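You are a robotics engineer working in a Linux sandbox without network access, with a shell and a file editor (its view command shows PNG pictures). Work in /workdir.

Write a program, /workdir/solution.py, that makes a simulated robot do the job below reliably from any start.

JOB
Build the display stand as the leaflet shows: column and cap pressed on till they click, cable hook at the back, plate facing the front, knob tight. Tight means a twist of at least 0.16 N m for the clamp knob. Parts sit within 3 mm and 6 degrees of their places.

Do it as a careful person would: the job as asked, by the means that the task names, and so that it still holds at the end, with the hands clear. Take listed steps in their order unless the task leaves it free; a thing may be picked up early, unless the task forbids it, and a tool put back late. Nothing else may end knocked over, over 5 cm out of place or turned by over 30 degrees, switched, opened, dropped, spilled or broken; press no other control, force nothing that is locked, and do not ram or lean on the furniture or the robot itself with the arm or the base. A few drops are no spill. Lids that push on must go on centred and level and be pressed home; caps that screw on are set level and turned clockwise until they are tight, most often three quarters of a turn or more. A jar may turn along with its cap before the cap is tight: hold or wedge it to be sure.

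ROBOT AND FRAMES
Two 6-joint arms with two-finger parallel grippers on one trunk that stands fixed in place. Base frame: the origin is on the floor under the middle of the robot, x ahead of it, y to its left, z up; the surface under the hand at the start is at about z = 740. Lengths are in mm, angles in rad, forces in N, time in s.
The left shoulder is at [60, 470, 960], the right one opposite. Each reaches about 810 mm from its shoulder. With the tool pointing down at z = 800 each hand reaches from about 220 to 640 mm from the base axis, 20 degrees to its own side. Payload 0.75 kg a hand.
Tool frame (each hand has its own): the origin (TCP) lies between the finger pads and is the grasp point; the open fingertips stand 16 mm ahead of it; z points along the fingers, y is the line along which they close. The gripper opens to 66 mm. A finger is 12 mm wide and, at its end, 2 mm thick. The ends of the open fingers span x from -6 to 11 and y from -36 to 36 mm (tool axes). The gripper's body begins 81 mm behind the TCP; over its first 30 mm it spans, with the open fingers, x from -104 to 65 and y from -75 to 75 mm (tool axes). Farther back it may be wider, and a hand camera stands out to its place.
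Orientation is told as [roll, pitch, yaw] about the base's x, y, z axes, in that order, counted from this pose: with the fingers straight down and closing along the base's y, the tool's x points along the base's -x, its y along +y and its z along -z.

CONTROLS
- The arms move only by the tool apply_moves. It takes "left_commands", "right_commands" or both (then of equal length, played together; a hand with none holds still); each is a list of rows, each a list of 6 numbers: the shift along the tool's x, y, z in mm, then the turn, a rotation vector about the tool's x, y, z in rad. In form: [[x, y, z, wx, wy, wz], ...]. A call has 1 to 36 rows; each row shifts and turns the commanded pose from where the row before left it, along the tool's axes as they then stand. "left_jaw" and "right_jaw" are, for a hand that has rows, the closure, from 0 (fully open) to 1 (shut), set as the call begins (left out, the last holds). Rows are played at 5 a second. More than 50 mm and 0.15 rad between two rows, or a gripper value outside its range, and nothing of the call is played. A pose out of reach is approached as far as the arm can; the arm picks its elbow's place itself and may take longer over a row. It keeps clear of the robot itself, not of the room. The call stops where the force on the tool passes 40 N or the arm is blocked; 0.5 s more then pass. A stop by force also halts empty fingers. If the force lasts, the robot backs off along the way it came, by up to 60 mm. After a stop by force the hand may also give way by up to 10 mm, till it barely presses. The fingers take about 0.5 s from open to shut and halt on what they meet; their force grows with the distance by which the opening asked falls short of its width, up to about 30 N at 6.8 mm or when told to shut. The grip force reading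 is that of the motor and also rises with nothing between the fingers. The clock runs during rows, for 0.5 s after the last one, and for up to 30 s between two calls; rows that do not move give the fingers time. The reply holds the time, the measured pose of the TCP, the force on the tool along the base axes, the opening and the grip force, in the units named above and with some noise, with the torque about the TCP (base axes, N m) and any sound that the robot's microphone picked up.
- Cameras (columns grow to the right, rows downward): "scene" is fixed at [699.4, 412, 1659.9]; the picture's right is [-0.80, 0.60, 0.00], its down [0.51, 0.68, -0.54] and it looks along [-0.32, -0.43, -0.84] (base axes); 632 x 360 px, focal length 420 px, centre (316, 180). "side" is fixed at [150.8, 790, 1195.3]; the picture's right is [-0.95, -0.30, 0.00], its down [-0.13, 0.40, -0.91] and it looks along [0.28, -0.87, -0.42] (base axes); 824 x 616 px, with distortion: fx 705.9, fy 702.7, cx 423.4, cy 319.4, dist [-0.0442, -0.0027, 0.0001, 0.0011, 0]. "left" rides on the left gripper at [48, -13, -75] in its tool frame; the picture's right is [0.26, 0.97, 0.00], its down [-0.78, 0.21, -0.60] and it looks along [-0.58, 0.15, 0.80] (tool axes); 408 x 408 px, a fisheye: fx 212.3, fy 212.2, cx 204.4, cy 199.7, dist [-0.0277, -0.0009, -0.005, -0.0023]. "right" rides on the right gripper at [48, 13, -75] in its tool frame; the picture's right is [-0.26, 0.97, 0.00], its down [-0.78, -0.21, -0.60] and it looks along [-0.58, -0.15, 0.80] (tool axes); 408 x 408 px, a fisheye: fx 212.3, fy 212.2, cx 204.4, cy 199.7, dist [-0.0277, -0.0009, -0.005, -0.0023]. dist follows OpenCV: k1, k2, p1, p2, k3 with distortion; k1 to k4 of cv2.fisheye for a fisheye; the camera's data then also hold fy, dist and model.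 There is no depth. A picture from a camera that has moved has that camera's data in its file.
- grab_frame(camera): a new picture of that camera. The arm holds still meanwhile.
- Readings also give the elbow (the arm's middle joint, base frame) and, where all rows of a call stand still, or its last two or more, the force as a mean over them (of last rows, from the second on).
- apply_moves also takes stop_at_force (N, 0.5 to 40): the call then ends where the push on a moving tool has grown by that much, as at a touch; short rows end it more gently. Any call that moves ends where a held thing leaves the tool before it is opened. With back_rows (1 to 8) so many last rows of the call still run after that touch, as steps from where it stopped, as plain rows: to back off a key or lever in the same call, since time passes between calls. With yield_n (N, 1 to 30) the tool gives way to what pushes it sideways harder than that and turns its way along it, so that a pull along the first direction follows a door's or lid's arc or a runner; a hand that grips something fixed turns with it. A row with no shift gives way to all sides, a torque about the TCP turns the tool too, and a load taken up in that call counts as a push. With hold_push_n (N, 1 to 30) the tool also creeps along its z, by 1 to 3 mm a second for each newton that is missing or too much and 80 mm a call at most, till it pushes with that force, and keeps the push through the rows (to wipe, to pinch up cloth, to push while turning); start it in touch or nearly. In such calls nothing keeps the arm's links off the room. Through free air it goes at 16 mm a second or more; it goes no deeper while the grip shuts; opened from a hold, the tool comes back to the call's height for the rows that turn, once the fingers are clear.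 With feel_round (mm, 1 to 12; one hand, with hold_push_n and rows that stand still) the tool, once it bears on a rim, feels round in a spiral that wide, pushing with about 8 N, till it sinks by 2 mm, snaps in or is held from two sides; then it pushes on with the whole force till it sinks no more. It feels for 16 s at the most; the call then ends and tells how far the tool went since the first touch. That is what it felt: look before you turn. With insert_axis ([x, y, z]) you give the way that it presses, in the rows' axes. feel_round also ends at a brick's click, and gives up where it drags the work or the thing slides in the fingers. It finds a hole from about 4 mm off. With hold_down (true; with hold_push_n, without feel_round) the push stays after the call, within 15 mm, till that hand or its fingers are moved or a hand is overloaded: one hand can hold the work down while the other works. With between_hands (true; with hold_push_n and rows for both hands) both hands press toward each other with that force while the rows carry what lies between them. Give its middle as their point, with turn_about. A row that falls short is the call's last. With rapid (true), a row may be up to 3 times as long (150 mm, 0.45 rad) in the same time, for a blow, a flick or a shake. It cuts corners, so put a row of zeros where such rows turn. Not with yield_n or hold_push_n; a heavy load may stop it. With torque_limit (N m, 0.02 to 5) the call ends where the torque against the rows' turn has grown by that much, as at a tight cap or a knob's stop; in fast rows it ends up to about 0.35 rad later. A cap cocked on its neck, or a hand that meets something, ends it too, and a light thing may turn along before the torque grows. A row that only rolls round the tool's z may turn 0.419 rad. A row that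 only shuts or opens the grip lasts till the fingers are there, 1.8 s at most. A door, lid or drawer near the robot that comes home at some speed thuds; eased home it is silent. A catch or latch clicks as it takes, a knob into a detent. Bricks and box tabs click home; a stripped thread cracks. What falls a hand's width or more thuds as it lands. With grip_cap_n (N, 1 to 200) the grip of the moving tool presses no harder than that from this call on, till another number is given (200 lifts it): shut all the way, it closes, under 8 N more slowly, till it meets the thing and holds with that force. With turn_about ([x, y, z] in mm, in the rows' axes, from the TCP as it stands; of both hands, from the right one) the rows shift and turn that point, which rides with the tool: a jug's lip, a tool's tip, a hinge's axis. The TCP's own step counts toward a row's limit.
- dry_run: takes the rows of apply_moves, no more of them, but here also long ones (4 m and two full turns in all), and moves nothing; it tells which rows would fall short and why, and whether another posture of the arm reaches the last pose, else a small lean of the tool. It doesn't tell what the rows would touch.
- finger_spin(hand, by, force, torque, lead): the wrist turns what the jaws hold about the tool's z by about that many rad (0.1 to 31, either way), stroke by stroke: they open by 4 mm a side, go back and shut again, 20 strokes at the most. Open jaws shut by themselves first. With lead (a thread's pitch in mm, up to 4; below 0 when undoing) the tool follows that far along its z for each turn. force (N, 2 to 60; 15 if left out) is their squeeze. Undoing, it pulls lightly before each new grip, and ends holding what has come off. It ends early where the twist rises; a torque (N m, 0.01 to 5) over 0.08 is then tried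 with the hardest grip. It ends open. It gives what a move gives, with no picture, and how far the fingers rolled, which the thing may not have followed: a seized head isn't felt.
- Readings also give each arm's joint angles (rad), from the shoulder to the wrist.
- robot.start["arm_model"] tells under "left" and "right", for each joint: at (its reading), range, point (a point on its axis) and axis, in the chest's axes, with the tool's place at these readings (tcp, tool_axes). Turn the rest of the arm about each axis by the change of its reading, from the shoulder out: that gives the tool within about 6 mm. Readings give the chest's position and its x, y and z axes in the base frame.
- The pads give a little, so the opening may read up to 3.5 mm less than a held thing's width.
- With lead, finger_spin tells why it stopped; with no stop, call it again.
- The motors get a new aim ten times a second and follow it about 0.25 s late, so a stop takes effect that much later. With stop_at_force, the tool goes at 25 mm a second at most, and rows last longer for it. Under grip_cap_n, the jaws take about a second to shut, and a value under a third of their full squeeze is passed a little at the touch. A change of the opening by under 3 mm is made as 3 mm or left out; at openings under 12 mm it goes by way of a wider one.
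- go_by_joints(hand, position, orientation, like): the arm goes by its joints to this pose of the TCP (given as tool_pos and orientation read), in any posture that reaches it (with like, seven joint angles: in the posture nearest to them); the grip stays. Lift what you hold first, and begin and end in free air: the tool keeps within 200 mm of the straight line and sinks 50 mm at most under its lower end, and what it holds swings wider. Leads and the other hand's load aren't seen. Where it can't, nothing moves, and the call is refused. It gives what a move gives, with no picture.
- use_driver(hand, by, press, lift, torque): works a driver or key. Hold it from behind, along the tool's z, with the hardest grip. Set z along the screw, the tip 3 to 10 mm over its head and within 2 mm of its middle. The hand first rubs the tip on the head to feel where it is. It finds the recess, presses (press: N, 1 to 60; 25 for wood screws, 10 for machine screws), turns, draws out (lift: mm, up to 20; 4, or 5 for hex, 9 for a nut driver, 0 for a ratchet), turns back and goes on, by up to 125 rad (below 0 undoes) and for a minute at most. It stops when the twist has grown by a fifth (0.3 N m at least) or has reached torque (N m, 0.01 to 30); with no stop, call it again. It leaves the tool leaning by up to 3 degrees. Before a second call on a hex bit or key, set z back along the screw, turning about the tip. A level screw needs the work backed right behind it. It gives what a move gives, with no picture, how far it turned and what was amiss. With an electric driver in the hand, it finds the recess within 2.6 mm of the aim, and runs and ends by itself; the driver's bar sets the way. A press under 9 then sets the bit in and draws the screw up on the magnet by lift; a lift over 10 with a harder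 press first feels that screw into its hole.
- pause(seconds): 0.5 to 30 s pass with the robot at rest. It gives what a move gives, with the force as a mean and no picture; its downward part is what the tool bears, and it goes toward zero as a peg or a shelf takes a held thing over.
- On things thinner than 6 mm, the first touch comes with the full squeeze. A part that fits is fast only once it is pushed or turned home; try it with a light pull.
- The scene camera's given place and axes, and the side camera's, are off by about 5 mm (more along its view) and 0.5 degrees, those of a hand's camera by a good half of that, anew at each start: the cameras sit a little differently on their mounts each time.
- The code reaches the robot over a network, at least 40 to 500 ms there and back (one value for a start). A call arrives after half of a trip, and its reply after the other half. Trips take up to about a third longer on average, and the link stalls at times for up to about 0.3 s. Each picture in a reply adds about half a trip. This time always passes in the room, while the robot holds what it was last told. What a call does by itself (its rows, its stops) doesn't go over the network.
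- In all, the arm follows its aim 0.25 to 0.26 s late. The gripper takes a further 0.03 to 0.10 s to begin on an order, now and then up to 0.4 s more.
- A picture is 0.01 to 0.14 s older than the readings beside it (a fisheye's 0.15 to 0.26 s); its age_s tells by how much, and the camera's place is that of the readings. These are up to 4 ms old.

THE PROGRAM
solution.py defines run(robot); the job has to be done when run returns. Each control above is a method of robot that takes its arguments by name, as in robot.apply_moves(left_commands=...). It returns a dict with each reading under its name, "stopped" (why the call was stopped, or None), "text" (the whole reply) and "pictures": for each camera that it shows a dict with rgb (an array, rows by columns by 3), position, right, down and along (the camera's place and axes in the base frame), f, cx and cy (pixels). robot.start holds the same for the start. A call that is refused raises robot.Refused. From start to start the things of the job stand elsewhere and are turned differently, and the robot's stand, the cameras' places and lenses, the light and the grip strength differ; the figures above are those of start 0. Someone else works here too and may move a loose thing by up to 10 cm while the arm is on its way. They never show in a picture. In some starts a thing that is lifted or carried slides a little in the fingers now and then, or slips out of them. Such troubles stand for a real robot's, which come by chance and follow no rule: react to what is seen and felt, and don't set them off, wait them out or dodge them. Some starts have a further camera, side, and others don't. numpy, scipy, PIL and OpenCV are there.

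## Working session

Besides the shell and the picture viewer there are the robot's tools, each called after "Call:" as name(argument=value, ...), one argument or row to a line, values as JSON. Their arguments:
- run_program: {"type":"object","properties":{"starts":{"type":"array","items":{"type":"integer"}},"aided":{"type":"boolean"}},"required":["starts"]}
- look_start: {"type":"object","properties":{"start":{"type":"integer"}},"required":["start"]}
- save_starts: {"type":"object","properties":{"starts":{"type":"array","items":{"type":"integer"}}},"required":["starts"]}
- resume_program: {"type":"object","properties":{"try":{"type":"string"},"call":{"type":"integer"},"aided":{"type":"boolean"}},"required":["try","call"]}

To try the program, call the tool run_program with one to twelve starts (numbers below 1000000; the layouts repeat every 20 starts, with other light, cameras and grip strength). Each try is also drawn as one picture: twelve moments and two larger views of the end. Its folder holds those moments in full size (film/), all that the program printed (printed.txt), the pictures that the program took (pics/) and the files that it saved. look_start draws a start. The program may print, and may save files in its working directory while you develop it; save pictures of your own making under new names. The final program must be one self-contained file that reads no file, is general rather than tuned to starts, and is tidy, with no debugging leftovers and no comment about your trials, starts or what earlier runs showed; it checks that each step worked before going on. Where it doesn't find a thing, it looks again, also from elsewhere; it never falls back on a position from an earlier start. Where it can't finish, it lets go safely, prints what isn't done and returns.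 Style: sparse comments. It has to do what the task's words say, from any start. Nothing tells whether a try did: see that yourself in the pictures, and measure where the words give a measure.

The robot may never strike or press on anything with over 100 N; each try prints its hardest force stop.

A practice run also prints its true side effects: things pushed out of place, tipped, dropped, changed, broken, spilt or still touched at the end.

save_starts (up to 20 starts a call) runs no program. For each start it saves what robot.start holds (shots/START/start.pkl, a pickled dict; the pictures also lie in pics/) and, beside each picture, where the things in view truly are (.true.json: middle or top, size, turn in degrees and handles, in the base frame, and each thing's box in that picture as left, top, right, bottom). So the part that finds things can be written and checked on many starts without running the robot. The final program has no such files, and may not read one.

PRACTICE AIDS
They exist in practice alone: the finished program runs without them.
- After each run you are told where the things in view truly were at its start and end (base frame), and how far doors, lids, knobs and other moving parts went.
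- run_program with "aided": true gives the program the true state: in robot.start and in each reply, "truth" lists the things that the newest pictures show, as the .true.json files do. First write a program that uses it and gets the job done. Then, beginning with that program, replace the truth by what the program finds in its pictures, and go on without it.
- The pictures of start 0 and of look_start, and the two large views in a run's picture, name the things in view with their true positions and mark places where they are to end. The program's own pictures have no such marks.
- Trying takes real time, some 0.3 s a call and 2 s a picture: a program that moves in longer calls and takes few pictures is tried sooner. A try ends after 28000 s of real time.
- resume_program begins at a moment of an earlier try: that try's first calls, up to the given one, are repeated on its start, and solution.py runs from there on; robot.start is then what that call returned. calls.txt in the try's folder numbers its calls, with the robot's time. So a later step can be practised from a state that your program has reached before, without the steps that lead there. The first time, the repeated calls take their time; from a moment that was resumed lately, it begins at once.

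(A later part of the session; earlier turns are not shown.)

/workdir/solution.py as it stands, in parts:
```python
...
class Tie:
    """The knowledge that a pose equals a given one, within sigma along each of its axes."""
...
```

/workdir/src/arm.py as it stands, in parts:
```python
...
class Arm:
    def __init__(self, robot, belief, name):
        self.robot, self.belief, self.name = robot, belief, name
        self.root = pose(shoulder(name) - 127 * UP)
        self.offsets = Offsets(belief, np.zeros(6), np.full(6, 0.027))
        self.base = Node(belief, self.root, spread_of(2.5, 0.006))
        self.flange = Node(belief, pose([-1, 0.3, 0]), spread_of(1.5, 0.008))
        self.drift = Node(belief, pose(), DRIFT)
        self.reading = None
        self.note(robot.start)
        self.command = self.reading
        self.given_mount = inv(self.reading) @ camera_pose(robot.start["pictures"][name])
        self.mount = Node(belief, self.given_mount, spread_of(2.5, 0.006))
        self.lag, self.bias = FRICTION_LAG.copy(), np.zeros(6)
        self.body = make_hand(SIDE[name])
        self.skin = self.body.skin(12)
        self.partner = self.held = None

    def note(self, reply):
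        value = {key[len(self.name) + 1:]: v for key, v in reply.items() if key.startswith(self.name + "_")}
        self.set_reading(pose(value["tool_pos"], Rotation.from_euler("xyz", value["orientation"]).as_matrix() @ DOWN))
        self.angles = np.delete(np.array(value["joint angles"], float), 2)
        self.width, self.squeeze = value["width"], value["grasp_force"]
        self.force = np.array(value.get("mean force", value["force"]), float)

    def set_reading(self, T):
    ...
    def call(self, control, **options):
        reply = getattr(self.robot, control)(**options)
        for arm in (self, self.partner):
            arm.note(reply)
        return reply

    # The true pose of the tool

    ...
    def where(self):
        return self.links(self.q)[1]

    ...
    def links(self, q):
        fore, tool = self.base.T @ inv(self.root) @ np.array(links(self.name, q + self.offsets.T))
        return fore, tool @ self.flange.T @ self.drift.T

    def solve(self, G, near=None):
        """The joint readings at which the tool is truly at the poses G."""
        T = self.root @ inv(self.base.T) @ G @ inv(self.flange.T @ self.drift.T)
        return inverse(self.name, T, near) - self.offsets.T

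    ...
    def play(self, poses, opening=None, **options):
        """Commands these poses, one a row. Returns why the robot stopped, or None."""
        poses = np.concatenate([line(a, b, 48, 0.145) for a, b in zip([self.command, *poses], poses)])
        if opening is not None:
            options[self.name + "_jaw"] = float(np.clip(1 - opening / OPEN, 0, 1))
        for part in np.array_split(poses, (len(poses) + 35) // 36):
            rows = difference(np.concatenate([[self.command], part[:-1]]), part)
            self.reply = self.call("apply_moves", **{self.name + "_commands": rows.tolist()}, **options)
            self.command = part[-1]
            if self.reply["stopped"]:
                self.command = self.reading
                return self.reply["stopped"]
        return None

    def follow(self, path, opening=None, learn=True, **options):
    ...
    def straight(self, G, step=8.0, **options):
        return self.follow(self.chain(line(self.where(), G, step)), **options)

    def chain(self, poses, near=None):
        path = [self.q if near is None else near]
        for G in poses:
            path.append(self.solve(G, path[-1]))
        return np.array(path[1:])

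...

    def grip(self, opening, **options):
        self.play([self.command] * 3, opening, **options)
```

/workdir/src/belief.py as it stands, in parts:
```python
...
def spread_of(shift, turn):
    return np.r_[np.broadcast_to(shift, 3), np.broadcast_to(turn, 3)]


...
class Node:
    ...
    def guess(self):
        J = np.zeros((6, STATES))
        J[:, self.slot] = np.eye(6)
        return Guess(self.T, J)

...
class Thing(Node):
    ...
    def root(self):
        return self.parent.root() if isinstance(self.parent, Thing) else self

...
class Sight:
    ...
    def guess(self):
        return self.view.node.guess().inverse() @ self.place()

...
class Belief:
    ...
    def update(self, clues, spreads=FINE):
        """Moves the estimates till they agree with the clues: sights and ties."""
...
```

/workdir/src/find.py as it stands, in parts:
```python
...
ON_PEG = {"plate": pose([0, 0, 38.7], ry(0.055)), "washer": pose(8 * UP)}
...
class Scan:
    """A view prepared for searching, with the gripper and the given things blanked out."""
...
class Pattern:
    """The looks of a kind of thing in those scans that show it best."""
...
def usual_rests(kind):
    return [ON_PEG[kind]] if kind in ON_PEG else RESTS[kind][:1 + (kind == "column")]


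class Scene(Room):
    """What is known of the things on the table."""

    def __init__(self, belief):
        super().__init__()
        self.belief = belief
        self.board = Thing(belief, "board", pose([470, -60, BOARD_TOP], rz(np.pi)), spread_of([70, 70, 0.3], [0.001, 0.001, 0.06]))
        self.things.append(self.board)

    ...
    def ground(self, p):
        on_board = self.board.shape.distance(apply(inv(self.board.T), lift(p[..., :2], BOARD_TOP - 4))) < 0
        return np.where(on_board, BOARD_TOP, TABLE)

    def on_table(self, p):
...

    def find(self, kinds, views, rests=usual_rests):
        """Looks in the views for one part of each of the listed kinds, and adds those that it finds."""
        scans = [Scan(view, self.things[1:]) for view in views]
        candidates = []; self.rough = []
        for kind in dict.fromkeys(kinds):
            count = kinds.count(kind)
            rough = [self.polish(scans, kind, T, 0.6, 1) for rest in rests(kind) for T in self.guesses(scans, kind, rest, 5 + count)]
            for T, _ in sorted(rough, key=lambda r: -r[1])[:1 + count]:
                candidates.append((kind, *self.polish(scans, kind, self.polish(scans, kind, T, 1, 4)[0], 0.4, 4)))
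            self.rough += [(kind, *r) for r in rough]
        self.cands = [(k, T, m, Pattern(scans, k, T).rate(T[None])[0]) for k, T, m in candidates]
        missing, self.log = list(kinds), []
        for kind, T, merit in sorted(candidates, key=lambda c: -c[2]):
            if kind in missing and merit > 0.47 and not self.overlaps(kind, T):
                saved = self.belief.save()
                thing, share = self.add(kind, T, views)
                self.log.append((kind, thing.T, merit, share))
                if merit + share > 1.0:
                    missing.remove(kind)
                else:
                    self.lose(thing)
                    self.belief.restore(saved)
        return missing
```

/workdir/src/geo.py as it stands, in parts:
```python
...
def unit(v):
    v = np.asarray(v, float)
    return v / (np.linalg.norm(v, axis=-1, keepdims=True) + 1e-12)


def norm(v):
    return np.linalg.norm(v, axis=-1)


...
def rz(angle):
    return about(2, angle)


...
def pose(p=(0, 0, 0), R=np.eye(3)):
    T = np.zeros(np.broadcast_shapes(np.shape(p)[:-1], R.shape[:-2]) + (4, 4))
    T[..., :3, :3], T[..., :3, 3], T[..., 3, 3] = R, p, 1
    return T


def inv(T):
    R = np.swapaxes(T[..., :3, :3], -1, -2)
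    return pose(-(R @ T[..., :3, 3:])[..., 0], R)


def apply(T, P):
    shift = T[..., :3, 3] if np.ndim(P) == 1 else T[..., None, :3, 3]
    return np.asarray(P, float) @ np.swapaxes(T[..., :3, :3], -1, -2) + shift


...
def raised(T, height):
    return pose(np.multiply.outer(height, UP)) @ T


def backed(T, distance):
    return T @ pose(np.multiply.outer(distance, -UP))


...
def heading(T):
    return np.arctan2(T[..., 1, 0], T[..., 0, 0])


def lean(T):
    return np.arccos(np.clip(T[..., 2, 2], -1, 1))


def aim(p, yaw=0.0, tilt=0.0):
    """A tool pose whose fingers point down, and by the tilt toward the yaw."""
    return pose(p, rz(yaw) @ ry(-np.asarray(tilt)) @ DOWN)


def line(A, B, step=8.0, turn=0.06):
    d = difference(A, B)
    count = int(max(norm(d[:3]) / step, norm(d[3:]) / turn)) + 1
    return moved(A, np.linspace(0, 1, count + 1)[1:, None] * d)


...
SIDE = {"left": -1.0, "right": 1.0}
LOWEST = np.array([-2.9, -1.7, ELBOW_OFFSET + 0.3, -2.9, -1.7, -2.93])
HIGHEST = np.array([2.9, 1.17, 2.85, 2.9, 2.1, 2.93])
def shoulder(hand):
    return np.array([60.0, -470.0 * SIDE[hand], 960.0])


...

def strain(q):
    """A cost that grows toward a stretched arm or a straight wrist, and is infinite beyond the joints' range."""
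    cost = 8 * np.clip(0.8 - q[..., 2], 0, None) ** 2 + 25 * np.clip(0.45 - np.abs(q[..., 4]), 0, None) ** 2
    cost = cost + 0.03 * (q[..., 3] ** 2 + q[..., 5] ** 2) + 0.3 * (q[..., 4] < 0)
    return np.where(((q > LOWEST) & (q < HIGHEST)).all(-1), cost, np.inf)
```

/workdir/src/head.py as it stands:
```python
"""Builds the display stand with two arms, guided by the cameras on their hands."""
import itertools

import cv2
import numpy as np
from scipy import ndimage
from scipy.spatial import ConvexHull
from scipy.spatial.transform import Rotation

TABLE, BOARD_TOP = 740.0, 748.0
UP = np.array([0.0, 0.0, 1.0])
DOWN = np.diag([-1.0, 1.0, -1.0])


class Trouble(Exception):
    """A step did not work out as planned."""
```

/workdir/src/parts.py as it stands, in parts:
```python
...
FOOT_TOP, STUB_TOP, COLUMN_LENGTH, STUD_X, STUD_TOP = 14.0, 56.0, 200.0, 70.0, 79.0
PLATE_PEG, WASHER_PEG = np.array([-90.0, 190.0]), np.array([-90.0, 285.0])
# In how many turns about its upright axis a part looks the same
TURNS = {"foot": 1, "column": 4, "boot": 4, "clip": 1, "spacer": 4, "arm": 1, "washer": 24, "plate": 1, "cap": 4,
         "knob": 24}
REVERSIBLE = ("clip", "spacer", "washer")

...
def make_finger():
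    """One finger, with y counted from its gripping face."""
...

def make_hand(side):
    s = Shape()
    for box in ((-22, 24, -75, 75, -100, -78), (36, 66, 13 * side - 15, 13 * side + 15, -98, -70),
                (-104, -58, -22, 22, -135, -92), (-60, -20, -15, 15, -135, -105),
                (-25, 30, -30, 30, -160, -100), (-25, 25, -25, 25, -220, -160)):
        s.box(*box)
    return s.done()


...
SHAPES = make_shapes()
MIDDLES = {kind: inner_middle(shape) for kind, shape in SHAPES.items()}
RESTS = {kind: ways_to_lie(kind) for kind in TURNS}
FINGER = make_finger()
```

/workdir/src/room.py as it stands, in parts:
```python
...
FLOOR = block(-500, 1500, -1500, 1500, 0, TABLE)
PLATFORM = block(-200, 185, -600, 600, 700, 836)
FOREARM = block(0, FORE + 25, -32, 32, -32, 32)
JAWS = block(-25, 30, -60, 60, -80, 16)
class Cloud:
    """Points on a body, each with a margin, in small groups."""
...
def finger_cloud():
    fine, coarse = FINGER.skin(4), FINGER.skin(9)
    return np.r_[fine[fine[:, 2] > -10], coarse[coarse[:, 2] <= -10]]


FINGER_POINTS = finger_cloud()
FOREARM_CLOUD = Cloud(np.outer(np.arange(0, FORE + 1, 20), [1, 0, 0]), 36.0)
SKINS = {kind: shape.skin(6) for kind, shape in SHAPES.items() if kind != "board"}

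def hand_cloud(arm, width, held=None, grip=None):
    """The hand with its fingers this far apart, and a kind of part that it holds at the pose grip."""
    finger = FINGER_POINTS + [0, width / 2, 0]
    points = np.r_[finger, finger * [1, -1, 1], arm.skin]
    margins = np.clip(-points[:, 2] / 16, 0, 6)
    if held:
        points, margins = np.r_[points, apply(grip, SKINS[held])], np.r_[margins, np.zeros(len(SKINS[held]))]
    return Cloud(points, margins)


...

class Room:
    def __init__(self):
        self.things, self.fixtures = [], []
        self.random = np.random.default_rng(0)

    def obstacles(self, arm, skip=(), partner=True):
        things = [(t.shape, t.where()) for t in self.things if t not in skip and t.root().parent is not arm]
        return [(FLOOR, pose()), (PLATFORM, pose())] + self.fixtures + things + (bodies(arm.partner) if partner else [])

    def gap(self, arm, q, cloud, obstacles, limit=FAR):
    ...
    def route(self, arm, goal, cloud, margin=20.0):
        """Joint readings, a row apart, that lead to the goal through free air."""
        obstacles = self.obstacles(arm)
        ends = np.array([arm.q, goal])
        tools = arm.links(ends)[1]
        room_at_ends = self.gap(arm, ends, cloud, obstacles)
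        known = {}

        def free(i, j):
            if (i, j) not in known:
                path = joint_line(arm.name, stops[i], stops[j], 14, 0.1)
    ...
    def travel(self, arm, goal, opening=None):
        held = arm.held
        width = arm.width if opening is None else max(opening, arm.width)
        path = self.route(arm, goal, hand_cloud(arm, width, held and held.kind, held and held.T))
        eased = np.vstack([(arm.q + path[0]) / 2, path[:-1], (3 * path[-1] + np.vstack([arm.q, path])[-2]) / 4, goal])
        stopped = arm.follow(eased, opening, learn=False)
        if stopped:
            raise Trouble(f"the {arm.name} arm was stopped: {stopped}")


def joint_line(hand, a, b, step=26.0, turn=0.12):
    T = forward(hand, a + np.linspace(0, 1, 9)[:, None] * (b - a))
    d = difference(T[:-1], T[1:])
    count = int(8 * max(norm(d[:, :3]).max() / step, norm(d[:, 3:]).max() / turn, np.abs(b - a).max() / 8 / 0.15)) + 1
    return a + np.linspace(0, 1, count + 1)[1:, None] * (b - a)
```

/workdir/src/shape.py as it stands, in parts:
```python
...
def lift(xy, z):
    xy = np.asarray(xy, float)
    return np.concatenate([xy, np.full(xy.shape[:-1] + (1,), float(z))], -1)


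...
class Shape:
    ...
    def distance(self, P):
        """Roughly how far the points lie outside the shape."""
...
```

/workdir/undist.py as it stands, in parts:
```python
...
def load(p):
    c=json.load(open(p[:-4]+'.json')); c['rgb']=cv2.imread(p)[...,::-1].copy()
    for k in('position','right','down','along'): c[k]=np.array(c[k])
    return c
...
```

```bash
cd /workdir && cp -r src old/src2 && python3 - <<'EOF'
import re
s=open('src/parts.py').read()
s=s.replace('def make_hand(side):','def make_gripper():').replace('(36, 66, 13 * side - 15, 13 * side + 15, -98, -70)','(36, 66, -28, 28, -98, -70)')
s=s.replace('FINGER = make_finger()\n','FINGER, GRIPPER = make_finger(), make_gripper()\n')
s=s.replace('PLATE_PEG, WASHER_PEG = np.array([-90.0, 190.0]), np.array([-90.0, 285.0])\n','')
s=s.replace('"washer": 24, "plate": 1, "cap": 4,\n         "knob": 24}','"washer": 12, "plate": 1, "cap": 4,\n         "knob": 12}')
s=s.replace('REVERSIBLE = ("clip", "spacer", "washer")','REVERSIBLE = ("spacer", "washer")')
open('src/parts.py','w').write(s)

s=open('src/arm.py').read()
s=s.replace('''        self.body = make_hand(SIDE[name])
        self.skin = self.body.skin(12)
        self.partner = self.held = None
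''','''        self.partner = self.held = self.held_width = None
        self.heard = ""
''')
s=s.replace('''        self.width, self.squeeze = value["width"], value["grasp_force"]
        self.force = np.array(value.get("mean force", value["force"]), float)
''','''        self.width, self.twist = value["width"], value["moment"][2]
''')
s=s.replace('''            arm.note(reply)
        return reply
''','''            arm.note(reply)
        self.heard += " ".join(line for line in reply["text"].splitlines() if line.startswith("heard"))
        return reply
''')
s=s.replace('''            self.reply = self.call("apply_moves", **{self.name + "_commands": rows.tolist()}, **options)
            self.command = part[-1]
            if self.reply["stopped"]:
                self.command = self.reading
                return self.reply["stopped"]
        return None
''','''            stopped = self.call("apply_moves", **{self.name + "_commands": rows.tolist()}, **options)["stopped"]
            self.command = self.reading if stopped else part[-1]
            if self.lost_hold():
                raise Trouble(f"the {self.held.kind} slipped out of the fingers")
            if stopped:
                return stopped
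        return None

    def lost_hold(self):
        return self.held is not None and self.width < self.held_width - 8
''')
s=s.replace('''        self.play([self.command] * 3, opening, **options)
''','''        self.play([self.command] * 3, opening, **options)

    def feel_for_hole(self):
        down = (-UP @ self.where()[:3, :3]).tolist()
        self.call("apply_moves", **{self.name + "_commands": [[0] * 6] * 2}, hold_push_n=4, feel_round=3.5, insert_axis=down)
        self.command = self.reading
''').replace('def grip(self, opening, **options):\n        self.play([self.command] * 3, opening, **options)','def grip(self, opening):\n        self.play([self.command] * 3, opening)')
open('src/arm.py','w').write(s)

s=open('src/room.py').read()
a=s.index('def hand_cloud('); b=s.index('class Room:')
s=s[:a]+'''def hand_cloud(width, held=None):
    """The hand with its fingers this far apart, and the part that it holds."""
    finger = FINGER_POINTS + [0, width / 2, 0]
    points = np.r_[finger, finger * [1, -1, 1], GRIPPER_POINTS]
    margins = np.clip(-points[:, 2] / 16, 0, 6)
    if held:
        skin = apply(held.T, SKINS[held.kind])
        points, margins = np.r_[points, skin], np.r_[margins, np.zeros(len(skin))]
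    return Cloud(points, margins)


empty_hand = functools.cache(hand_cloud)


def bodies(arm):
    fore, tool = arm.links(arm.q)
    return [(GRIPPER, tool), (JAWS, tool), (FOREARM, fore)]


'''+s[b:]
s=s.replace('FINGER_POINTS = finger_cloud()','FINGER_POINTS, GRIPPER_POINTS = finger_cloud(), GRIPPER.skin(12)')
s=s.replace('''    def obstacles(self, arm, skip=(), partner=True):
        things = [(t.shape, t.where()) for t in self.things if t not in skip and t.root().parent is not arm]
        return [(FLOOR, pose()), (PLATFORM, pose())] + self.fixtures + things + (bodies(arm.partner) if partner else [])
''','''    def obstacles(self, skip=()):
        things = [(t.shape, t.where()) for t in self.things if t not in skip and t.root().parent is None]
        return [(FLOOR, pose()), (PLATFORM, pose())] + self.fixtures + things
''').replace('obstacles = self.obstacles(arm)','obstacles = self.obstacles() + bodies(arm.partner)')
s=s.replace('''        held = arm.held
        width = arm.width if opening is None else max(opening, arm.width)
        path = self.route(arm, goal, hand_cloud(arm, width, held and held.kind, held and held.T))
''','''        path = self.route(arm, goal, hand_cloud(max(opening or 0, arm.width), arm.held))
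''')
s=s.replace('''            raise Trouble(f"the {arm.name} arm was stopped: {stopped}")
''','''            raise Trouble(f"the {arm.name} arm was stopped: {stopped}")

    def withdraw(self, arm):
        """Draws the hand straight out into free air."""
        T, cloud, obstacles = arm.where(), hand_cloud(arm.width, arm.held), self.obstacles()
        back, home = -T[:3, 2], unit((shoulder(arm.name) - T[:3, 3]) * [1, 1, 0])
        best = -np.inf, T
        for length, way in itertools.product((60, 90, 120), (back, UP, back + unit(back * [1, 1, 0]), back + home)):
            G = pose(length * unit(way)) @ T
            path = arm.chain(line(T, G, 5))
            gap = self.gap(arm, np.vstack([arm.q, path]), cloud, obstacles)
            merit = min(gap[-1], 15) + 5 * min(gap.min() - min(gap[0], 4), 0) - length / 30 - min(strain(path[-1]), 20)
            best = max(best, (merit, G), key=lambda b: b[0])
        arm.straight(best[1], learn=False)
''')
open('src/room.py','w').write(s)
s=open('src/head.py').read().replace('import itertools','import functools\nimport itertools'); open('src/head.py','w').write(s)

s=open('src/find.py').read()
s=s.replace("        candidates = []; self.rough = []\n","        candidates = []\n").replace("            self.rough += [(kind, *r) for r in rough]\n","")
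s=s.replace("        self.cands = [(k, T, m, Pattern(scans, k, T).rate(T[None])[0]) for k, T, m in candidates]\n","").replace("missing, self.log = list(kinds), []","missing = list(kinds)").replace("                self.log.append((kind, thing.T, merit, share))\n","")
s=s.replace('''                    missing.remove(kind)
''','''                    missing.remove(kind)
                    self.level(thing)
''')
s=s.replace('''        on_board = self.board.shape.distance(apply(inv(self.board.T), lift(p[..., :2], BOARD_TOP - 4))) < 0
        return np.where(on_board, BOARD_TOP, TABLE)
''','''        height = np.full(p.shape[:-1], TABLE)
        for thing, top in [(self.board, BOARD_TOP)] + [(foot, BOARD_TOP + FOOT_TOP) for foot in self.parts("foot")]:
            height[thing.shape.distance(apply(inv(thing.T), lift(p[..., :2], top - 4))) < 0] = top
        return height

    def level(self, thing):
        """Where a part seems to lie flat on level ground, takes that for certain."""
        points = apply(thing.T, SKINS[thing.kind])
        under = np.full(1, BOARD_TOP) if thing.kind == "foot" else self.ground(points)
        for rest in RESTS[thing.kind]:
            turn = Rotation.align_vectors([UP], [thing.T[:3, :3] @ rest[2, :3]])[0]
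            middle = apply(thing.T, MIDDLES[thing.kind])
            flat = pose(lift(middle[:2], under[0] + apply(rest, MIDDLES[thing.kind])[2]), turn.as_matrix()) @ pose(-middle) @ thing.T
            if np.ptp(under) == 0 and turn.magnitude() < 0.07 and norm(flat[:3, 3] - thing.T[:3, 3]) < 4:
                upright = pose(MIDDLES[thing.kind], rest[:3, :3].T)
                sigma = spread_of([99, 99, 0.3], [0.003, 0.003, 9])
                self.belief.update([Tie(lambda: thing.guess() @ upright, flat @ upright, sigma)], (1, 1))
                return
''')
s=s.replace('''    def find(self, kinds, views, rests=usual_rests):
        """Looks in the views for one part of each of the listed kinds, and adds those that it finds."""
        scans = [Scan(view, self.things[1:]) for view in views]
''','''    def find(self, kinds, views, rests, on_foot=False):
        """Adds one part of each of the listed kinds that the views show. Returns the kinds still missing."""
        scans = [Scan(view, [t for t in self.things[1:] if not (on_foot and t.kind == "foot")]) for view in views]
''')
s=s.replace('''class Scene(Room):''','''def all_rests(kind):
    return usual_rests(kind)[:kind in ON_PEG] + RESTS[kind][:1 if kind == "foot" else None]


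class Scene(Room):''')
open('src/find.py','w').write(s)
EOF
cat > src/plan.py <<'EOF'
# Choosing grasps and places

PAD = np.array([3.0, 0.0, 10.0])
APPROACH, LIFT, HOVER = 60.0, 45.0, 15.0
STAGING = 1.5
SLACK = 12.0

# Where the pads go: point, width there, number of directions, extra cost
HOLDS = {
    "foot": [((0, 0, 32), 29, 4, 0)],
    "column": [((0, 0, z), 36, 4, cost) for z, cost in ((172, 0), (145, 0.1), (118, 0.1), (95, 0.3), (45, 0.8))],
    "boot": [((0, 0, 11), 53, 4, 0)],
    "clip": [((0, 0, 9.5), 47, 2, 0)],
    "spacer": [((0, 0, 21), 45, 4, 0)],
    "arm": [((38, 0, 20), 26, 2, 0), ((0, 0, 20), 49, 2, 0.2)],
    "washer": [((0, 0, 3), 26, 12, 0), ((0, 0, 7.5), 26, 12, 0.5)],
    "plate": [((0, 0, 17), 26, 2, 0), ((-4, 0, 20), 26, 2, 0.3)],
    "cap": [((0, 0, 12), 37, 4, 0), ((0, 0, 9), 37, 4, 0.3)],
    "knob": [((0, 0, 12), 31.5, 12, 0)],
}


def turns_of(kind):
    return pose(R=rz(np.arange(TURNS[kind]) * 2 * np.pi / TURNS[kind]))


def tilt(tools):
    return np.pi - lean(tools)


class Grasps:
    """Tool poses in a part's frame. Those of one family differ only by a turn that leaves the part the same."""

    def __init__(self, kind, tool, width, cost, family, least):
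        self.kind, self.tool, self.least = kind, np.array(tool), least
        self.width, self.cost = np.broadcast_to(width, len(tool)), np.broadcast_to(cost, len(tool))
        self.family = np.unique(family, axis=0, return_inverse=True)[1].ravel()

    def best_of_family(self, cost):
        return np.stack([cost[..., self.family == f].min(-1) for f in range(self.family.max() + 1)], -1)[..., self.family]

    def gaps(self, tools, obstacles, chosen):
        """The open hand's distance from obstacles, for a row of poses for each of the chosen grasps."""
        gap = np.zeros(tools.shape[:2])
        for width in np.unique(self.width[chosen]):
            k = chosen & (self.width == width)
            gap[k] = empty_hand(width + SLACK).gap(tools[k].reshape(-1, 4, 4), obstacles, 8).reshape(k.sum(), -1)
        return gap


@functools.cache
def all_grasps(kind):
    rows = []
    for index, (point, width, count, cost) in enumerate(HOLDS[kind]):
        for angle, k in itertools.product(np.radians(np.arange(-180, 180, 7.5)), range(count)):
            tool = aim(point, 2 * np.pi * k / count, angle) @ pose(-PAD * [kind != "knob", 1, 1])
            rows.append((tool, width, cost + 0.3 * (angle < -0.01), (index, angle, k * (TURNS[kind] == 1))))
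    grasps = Grasps(kind, *zip(*rows), 0.8)
    way_in = backed(grasps.tool[:, None], np.array([0, 15, 30, 45]))
    fits = grasps.gaps(way_in, [(SHAPES[kind], pose())], np.ones(len(rows), bool)).min(1) > 1
    return Grasps(kind, *zip(*itertools.compress(rows, fits)), 0.8)


def present_grasp(arm):
    kind = arm.held.kind
    return Grasps(kind, turns_of(kind) @ inv(arm.held.T), round(arm.width + 1.5), 0.0, [0] * TURNS[kind], -1.5)


class Step:
    """The place of one part on the stand: on a post of its base, whose tip it meets at the height entry over its seat."""

    def __init__(self, kind, base, seat, tip, fall, before):
        self.kind, self.base, self.seat, self.entry, self.fall = kind, base, pose(seat), tip - seat[2], fall
        self.on_foot = next((s.on_foot for s in before if s.kind == base), pose()) @ self.seat
        self.stand = [(SHAPES["foot"], pose()), (FLOOR, pose(-BOARD_TOP * UP))] + [(SHAPES[s.kind], s.on_foot) for s in before]

    @functools.lru_cache(40)
    def fit(self, grasps):
        """For each grasp: how ill it suits this step, and how low over the seat the hand can bring the part."""
        heights = np.linspace(self.entry + HOVER, 0, int(self.entry / 6) + 4)
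        tools = raised(self.on_foot @ grasps.tool[:, None], heights)
        angle = tilt(grasps.tool)
        steepest = {"knob": 0.1, "column": 2.0}.get(self.kind, 1.2)
        free = grasps.gaps(tools, self.stand, angle < steepest) > grasps.least + 2
        reached = np.cumprod(free, 1).sum(1)
        low = heights[np.maximum(reached - 1, 0)]
        cost = 0.008 * np.clip(low - 50, 0, None) + 0.4 * (low > 92) + 3 * np.clip(angle - 1, 0, None)
        return np.where((low <= self.fall) & (angle < steepest), cost, np.inf), low


def make_steps():
    steps = []
    for kind, base, seat, tip, fall in (
            ("column", "foot", (0, 0, FOOT_TOP), STUB_TOP, 0), ("boot", "column", (0, 0, 0), COLUMN_LENGTH, 165),
            ("clip", "column", (0, 0, 19.8), COLUMN_LENGTH, 145), ("spacer", "column", (0, 0, 33.8), COLUMN_LENGTH, 130),
            ("spacer", "column", (0, 0, 68.8), COLUMN_LENGTH, 95), ("arm", "column", (0, 0, 103.8), COLUMN_LENGTH, 40),
            ("washer", "arm", (STUD_X, 0, 34.2), STUD_TOP, 25), ("plate", "arm", (STUD_X, 0, 39.2), STUD_TOP, 15),
            ("cap", "column", (0, 0, COLUMN_LENGTH - 6), COLUMN_LENGTH, 0), ("knob", "arm", (STUD_X, 0, 65.4), STUD_TOP, 0)):
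        steps.append(Step(kind, base, seat, tip, fall, list(steps)))
    return steps


STEPS = make_steps()
# Drawn by its stub, the foot rolls like a cart whose axle lies this far ahead of the stub.
AXLE = 132.0


def trail(F, directions, lengths, step=10.0):
    """The poses of the foot as its stub is drawn along straight lines."""
    poses, yaw = [], heading(F)
    for gone in np.arange(step, lengths.max() + 1, step):
        yaw = yaw - (gone <= lengths) * np.sin(directions - yaw) * step / AXLE
        poses.append(pose(F[..., :3, 3] + np.minimum(gone, lengths)[:, None] * rz(directions)[..., 0], rz(yaw)))
    return np.stack(poses, 1)


class Planner:
    """Rates grasps for both arms: costs come in arrays whose last two axes run over the arms and the grasps."""

    def __init__(self, scene, arms):
        self.scene, self.arms = scene, arms

    def costs(self, grasps, tools, usable, obstacles=None):
        """The cost of running through a row of tool poses for each grasp: strain, and the risk of touching things."""
        usable = np.broadcast_to(usable, tools.shape[:-3])
        costs = np.full((len(self.arms),) + usable.shape, np.inf)
        for cost, arm in zip(costs, self.arms):
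            q = arm.solve(tools[usable], arm.solve(tools[usable][:, :1]))
            jump = np.abs(np.diff(q, axis=1)).max((1, 2), initial=0) > 0.9
            cost[usable] = strain(q, grasps.least < 0).max(1) + 2 * jump + 0.25 * tilt(tools[usable][:, 0]) ** 2
            if obstacles:
                fore = arm.links(q)[0]
                cost[usable] += np.where(FOREARM_CLOUD.gap(fore[:, -2], obstacles, 8) < 5, np.inf, 0)
        if obstacles:
            gap = grasps.gaps(tools, obstacles, np.isfinite(costs).any(0)).min(1)
            costs += np.where(gap < grasps.least, np.inf, 0.012 * (8 - gap) ** 2)
        return np.moveaxis(costs, 0, -2)

    def take(self, grasps, T, obstacles=None):
        """The cost of picking a part up from the poses T, or of putting it down there."""
        G = T[..., None, :, :] @ grasps.tool
        ways = [backed(G, APPROACH), backed(G, APPROACH / 2), G, raised(G, LIFT)] if obstacles else [G]
        lever = norm((apply(G, PAD) - apply(T, MIDDLES[grasps.kind])[..., None, :])[..., :2])
        steepest = 1.9 if grasps.kind == "column" else 1.1
        extra = grasps.cost + (lever / (40 if grasps.kind == "column" else 80)) ** 2
        return self.costs(grasps, np.stack(ways, -3), tilt(G) < steepest, obstacles) + extra[..., None, :]

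    def seat(self, step, grasps, foot, obstacles=None):
        """The cost of bringing a part to its place on the stand."""
        fit, low = step.fit(grasps)
        heights = np.stack([low * 0 + step.entry + HOVER, low, (low + step.entry) / 2], 1)[:, :3 if obstacles else 1]
        tools = foot[..., None, None, :, :] @ raised(step.on_foot @ grasps.tool[:, None], heights)
        return fit + (3 if step.kind == "knob" else 1.5) * self.costs(grasps, tools, np.isfinite(fit), obstacles)

    def around_stand(self, part):
        foot = self.scene.parts("foot")[0]
        return foot.T, self.scene.obstacles([part] + [t for t in self.scene.things if t.root() is foot])

    def spots(self, kind, obstacles):
        """Poses in which a part could be put down on the board or the foot, clear of other things."""
        scene = self.scene
        points = apply(scene.board.T, lift(list(itertools.product(range(-120, 121, 20), range(-280, 281, 20))), 0))
        points[:, 2] = scene.ground(points)
        ring = points[:, None] + 32 * rz(np.arange(8) * np.pi / 4)[..., 0]
        room = np.min([shape.distance(apply(inv(T), points + 30 * UP)) for shape, T in obstacles], 0)
        points = points[(scene.ground(ring) == points[:, 2:]).all(1) & (room > 29)]
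        S = []
        for rest in RESTS[kind]:
            yaws = np.arange(0, 2 * np.pi / (TURNS[kind] if abs(rest[2, 2]) > 0.99 else 1) - 0.01, np.pi / 8)
            S.append((pose(points[:, None], rz(yaws)) @ rest).reshape(-1, 4, 4))
        upright = np.concatenate([np.full(len(s), i == 0) for i, s in enumerate(S)])
        return np.concatenate(S), upright

    def staging(self, step, part, grasps, picking, keep_clear=()):
        """The best spot to put a part down and take it anew: total cost, pose, and the costs of the first grasps."""
        kind, second = step.kind, all_grasps(step.kind)
        obstacles = self.scene.obstacles([part]) + list(keep_clear)
        onward = second.best_of_family(self.seat(step, second, *self.around_stand(part))) * 1.0
        S, upright = self.spots(kind, obstacles)
        cloud = Cloud(SKINS[kind], 0.0)

        def rate(S, upright, obstacles=None):
            first = picking + grasps.best_of_family(self.take(grasps, S, obstacles))
            then = (self.take(second, S, obstacles) + onward).min((-2, -1))
            return first.min((-2, -1)) + np.minimum(then, 8 + 2 * lean(S)) + 0.5 * ~upright, first

        best = np.inf, None, None
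        for chosen in (upright, ~upright):
            if best[0] < 8 or not chosen.any():
                break
            pool = np.flatnonzero(chosen)
            pool = self.scene.random.permutation(pool)[:900]
            pool = pool[cloud.gap(raised(S[pool], 12), obstacles, 12) > 7]
            rough = rate(S[pool], upright[pool])[0]
            for _ in range(25):
                if not len(pool) or rough.min() >= best[0]:
                    break
                k = pool[rough.argmin()]
                points = apply(S[k], SKINS[kind])
                if np.ptp(self.scene.ground(points)) == 0:
                    cost, first = rate(S[k], upright[k], obstacles)
                    best = min(best, (cost, S[k], first), key=lambda b: b[0])
                rough = np.where(pool == k, np.inf, rough + 0.3 * (norm(S[pool, :3, 3] - S[k, :3, 3]) < 30))
        return best

    def choose_pick(self, step, part, keep_clear=()):
        """The cost, arm, tool pose in the part's frame and width for taking a part up."""
        grasps = all_grasps(part.kind)
        picking = self.take(grasps, part.T, self.scene.obstacles([part]))
        total = picking + grasps.best_of_family(self.seat(step, grasps, *self.around_stand(part)))
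        if keep_clear or total.min() > picking.min() + STAGING + 0.5:
            cost, spot, first = self.staging(step, part, grasps, picking, keep_clear)
            if keep_clear or cost + STAGING < total.min():
                total = np.full_like(total, np.inf) if spot is None else first - first.min() + cost + STAGING
        a, g = np.unravel_index(total.argmin(), total.shape)
        return total[a, g], self.arms[a], grasps.tool[g], grasps.width[g]

    def choose_seat(self, step, arm):
        """For the part in the hand: the cost, its pose on its base, and how low the hand can bring it."""
        grasps = present_grasp(arm)
        cost = self.seat(step, grasps, *self.around_stand(arm.held))[self.arms.index(arm)]
        if step.kind == "knob":
            cost = cost + 0.3 * arm.solve(self.around_stand(arm.held)[0] @ step.on_foot @ grasps.tool)[:, 5]
        k = cost.argmin()
        return cost[k], step.seat @ turns_of(step.kind)[k], step.fit(grasps)[1][k]

    def choose_spot(self, step, arm, keep_clear=()):
        """The pose in which to put down the part in the hand."""
        grasps = present_grasp(arm)
        picking = np.array([[0 if a is arm else np.inf] for a in self.arms])
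        spot = self.staging(step, arm.held, grasps, picking, keep_clear)[1]
        if spot is None:
            raise Trouble(f"there is no room to put the {step.kind} down")
        cost = self.take(grasps, spot, self.scene.obstacles())[self.arms.index(arm)]
        return spot @ turns_of(step.kind)[cost.argmin()]

    def foot_costs(self, steps, feet):
        """How hard the given steps would be with the foot at each of these poses."""
        total, taken = 0.0, []
        for step in steps:
            grasps = all_grasps(step.kind)
            seating = grasps.best_of_family(self.seat(step, grasps, feet))
            cost = seating.min((1, 2)) + STAGING + 1
            for part in [p for p in self.scene.parts(step.kind) if p.parent is None and p not in taken][:1]:
                taken.append(part)
                picking = self.take(grasps, part.T, self.scene.obstacles(taken))
                if np.isfinite(picking).any():
                    cost = np.minimum(cost, (picking - picking.min() + seating).min((1, 2)))
            total = total + np.minimum(cost, 20)
        return total

    def choose_drag(self, foot, steps):
        """The next straight pull that brings the foot within easy reach, and the parts in its way; None if it may stay."""
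        scene, random = self.scene, self.scene.random
        first = trail(foot.T, random.uniform(-np.pi, np.pi, 2500), 10.0 * random.integers(2, 14, 2500))
        second = trail(first[:, -1], random.uniform(-np.pi, np.pi, 2500), 10.0 * random.integers(-8, 12, 2500).clip(0))
        paths = np.concatenate([np.broadcast_to(foot.T, (2500, 1, 4, 4)), first, second], 1)
        legs = norm(np.diff(paths[:, [0, first.shape[1], -1], :3, 3], axis=1))
        outline = SKINS["foot"][SKINS["foot"][:, 2] < 1]
        outline = lift(outline[ConvexHull(outline[:, :2]).vertices, :2], 10)
        overhang = (np.abs(apply(inv(scene.board.T) @ paths, outline) - scene.board.shape.centre) - scene.board.shape.half)[..., :2].max((2, 3))
        stud = min(norm(apply(paths[:, -1], [STUD_X, 0, 0])[:, :2] - shoulder(arm.name)[:2]) for arm in self.arms[1:])
        chosen = np.flatnonzero((overhang.max(1) < max(25, overhang[0, 0] + 3)) & (stud < 560))
        cost = 0.006 * legs.sum(1) + 0.4 * (legs[:, 1] > 0) + 0.02 * overhang[:, -1].clip(0) + 0.5
        chosen = chosen[np.argsort(cost[chosen])][:400]
        costs = self.foot_costs(steps, np.concatenate([foot.T[None], paths[chosen, -1]]))
        best = costs[0], None
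        cloud = Cloud(SKINS["foot"][np.abs(SKINS["foot"][:, 2] - 10) < 4.5], 0.0)
        grasps = all_grasps("foot")
        parts = [t for t in scene.things[1:] if t.root() is not foot]
        for total, k in sorted(zip(costs[1:] + cost[chosen], chosen))[:150]:
            if total >= best[0]:
                break
            hits = [(gap < min(7, gap[0] - 1)).any() for gap in (cloud.gap(paths[k], [o], 10) for o in scene.fixtures + [(t.shape, t.T) for t in parts])]
            blockers = list(itertools.compress(parts, hits[len(scene.fixtures):]))
            total += (STAGING + 1) * len(blockers)
            if total < best[0] and not any(hits[:len(scene.fixtures)]):
                path = paths[k, :int(legs[k, 0] / 10 + 1.5)]
                G = path[None, [0, len(path) // 2, -1]] @ grasps.tool[:, None]
                tools = np.concatenate([backed(G[:, :1], APPROACH), G], 1)
                pulling = self.costs(grasps, tools, tilt(grasps.tool) < 1.1, scene.obstacles([foot] + blockers)) + grasps.cost
                a, g = np.unravel_index(pulling.argmin(), pulling.shape)
                if total + pulling.min() < best[0]:
                    best = total + pulling.min(), (self.arms[a], grasps.tool[g], path, blockers, paths[k])
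        self.note = costs[0], best[0]
        return best[1]


EOF
python3 - <<'EOF'
s=open('/workdir/src/geo.py').read()
s=s.replace('def strain(q):','def strain(q, lenient=False):').replace("return np.where(((q > LOWEST) & (q < HIGHEST)).all(-1), cost, np.inf)","margin = lenient * np.array([0, 0, 0.17, 0, 0, 0.08])\n    return np.where(((q > LOWEST - margin) & (q < HIGHEST + margin)).all(-1), cost, np.inf)")
open('/workdir/src/geo.py','w').write(s)
EOF
python3 -c "
import pickle;d=pickle.load(open('/workdir/shots/0/start.pkl','rb'))
for j in d['arm_model']['right']['joints'] if 'joints' in d['arm_model']['right'] else d['arm_model']['right'].items(): print(j)"
```

```text
('at', [0.93969, 0.44995, 0.0, 1.04144, 0.00192, 1.67447, 0.93288])
('range', [[-3.05433, 3.05433], [-1.81514, 1.22173], [0.0, 0.0], [0.03491, 3.10669], [-3.05433, 3.05433], [-1.8326, 2.19911], [-3.05433, 3.05433]])
('point', [[60.0, -470.0, -48.0], [60.0, -470.0, 0.0], [60.0, -470.0, 0.0], [168.6, -321.4, 244.3], [286.3, -160.4, 260.1], [345.1, -79.9, 268.1], [343.4, -81.8, 163.4]])
('axis', [[0.0, 0.0, 1.0], [-0.8074, 0.59, 0.0], [0.0, 0.0, 0.0], [-0.8074, 0.59, 0.0], [0.5882, 0.8048, 0.0794], [-0.8075, 0.5899, 0.0019], [-0.0158, -0.0184, -0.9997]])
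('slides', [False, False, False, False, False, False, False])
('tcp', [342.0, -83.6, 68.4])
('tool_axes', [[-0.9999, -0.0061, 0.0151], [-0.0064, 0.9998, -0.0183], [-0.015, -0.0184, -0.9997]])
```

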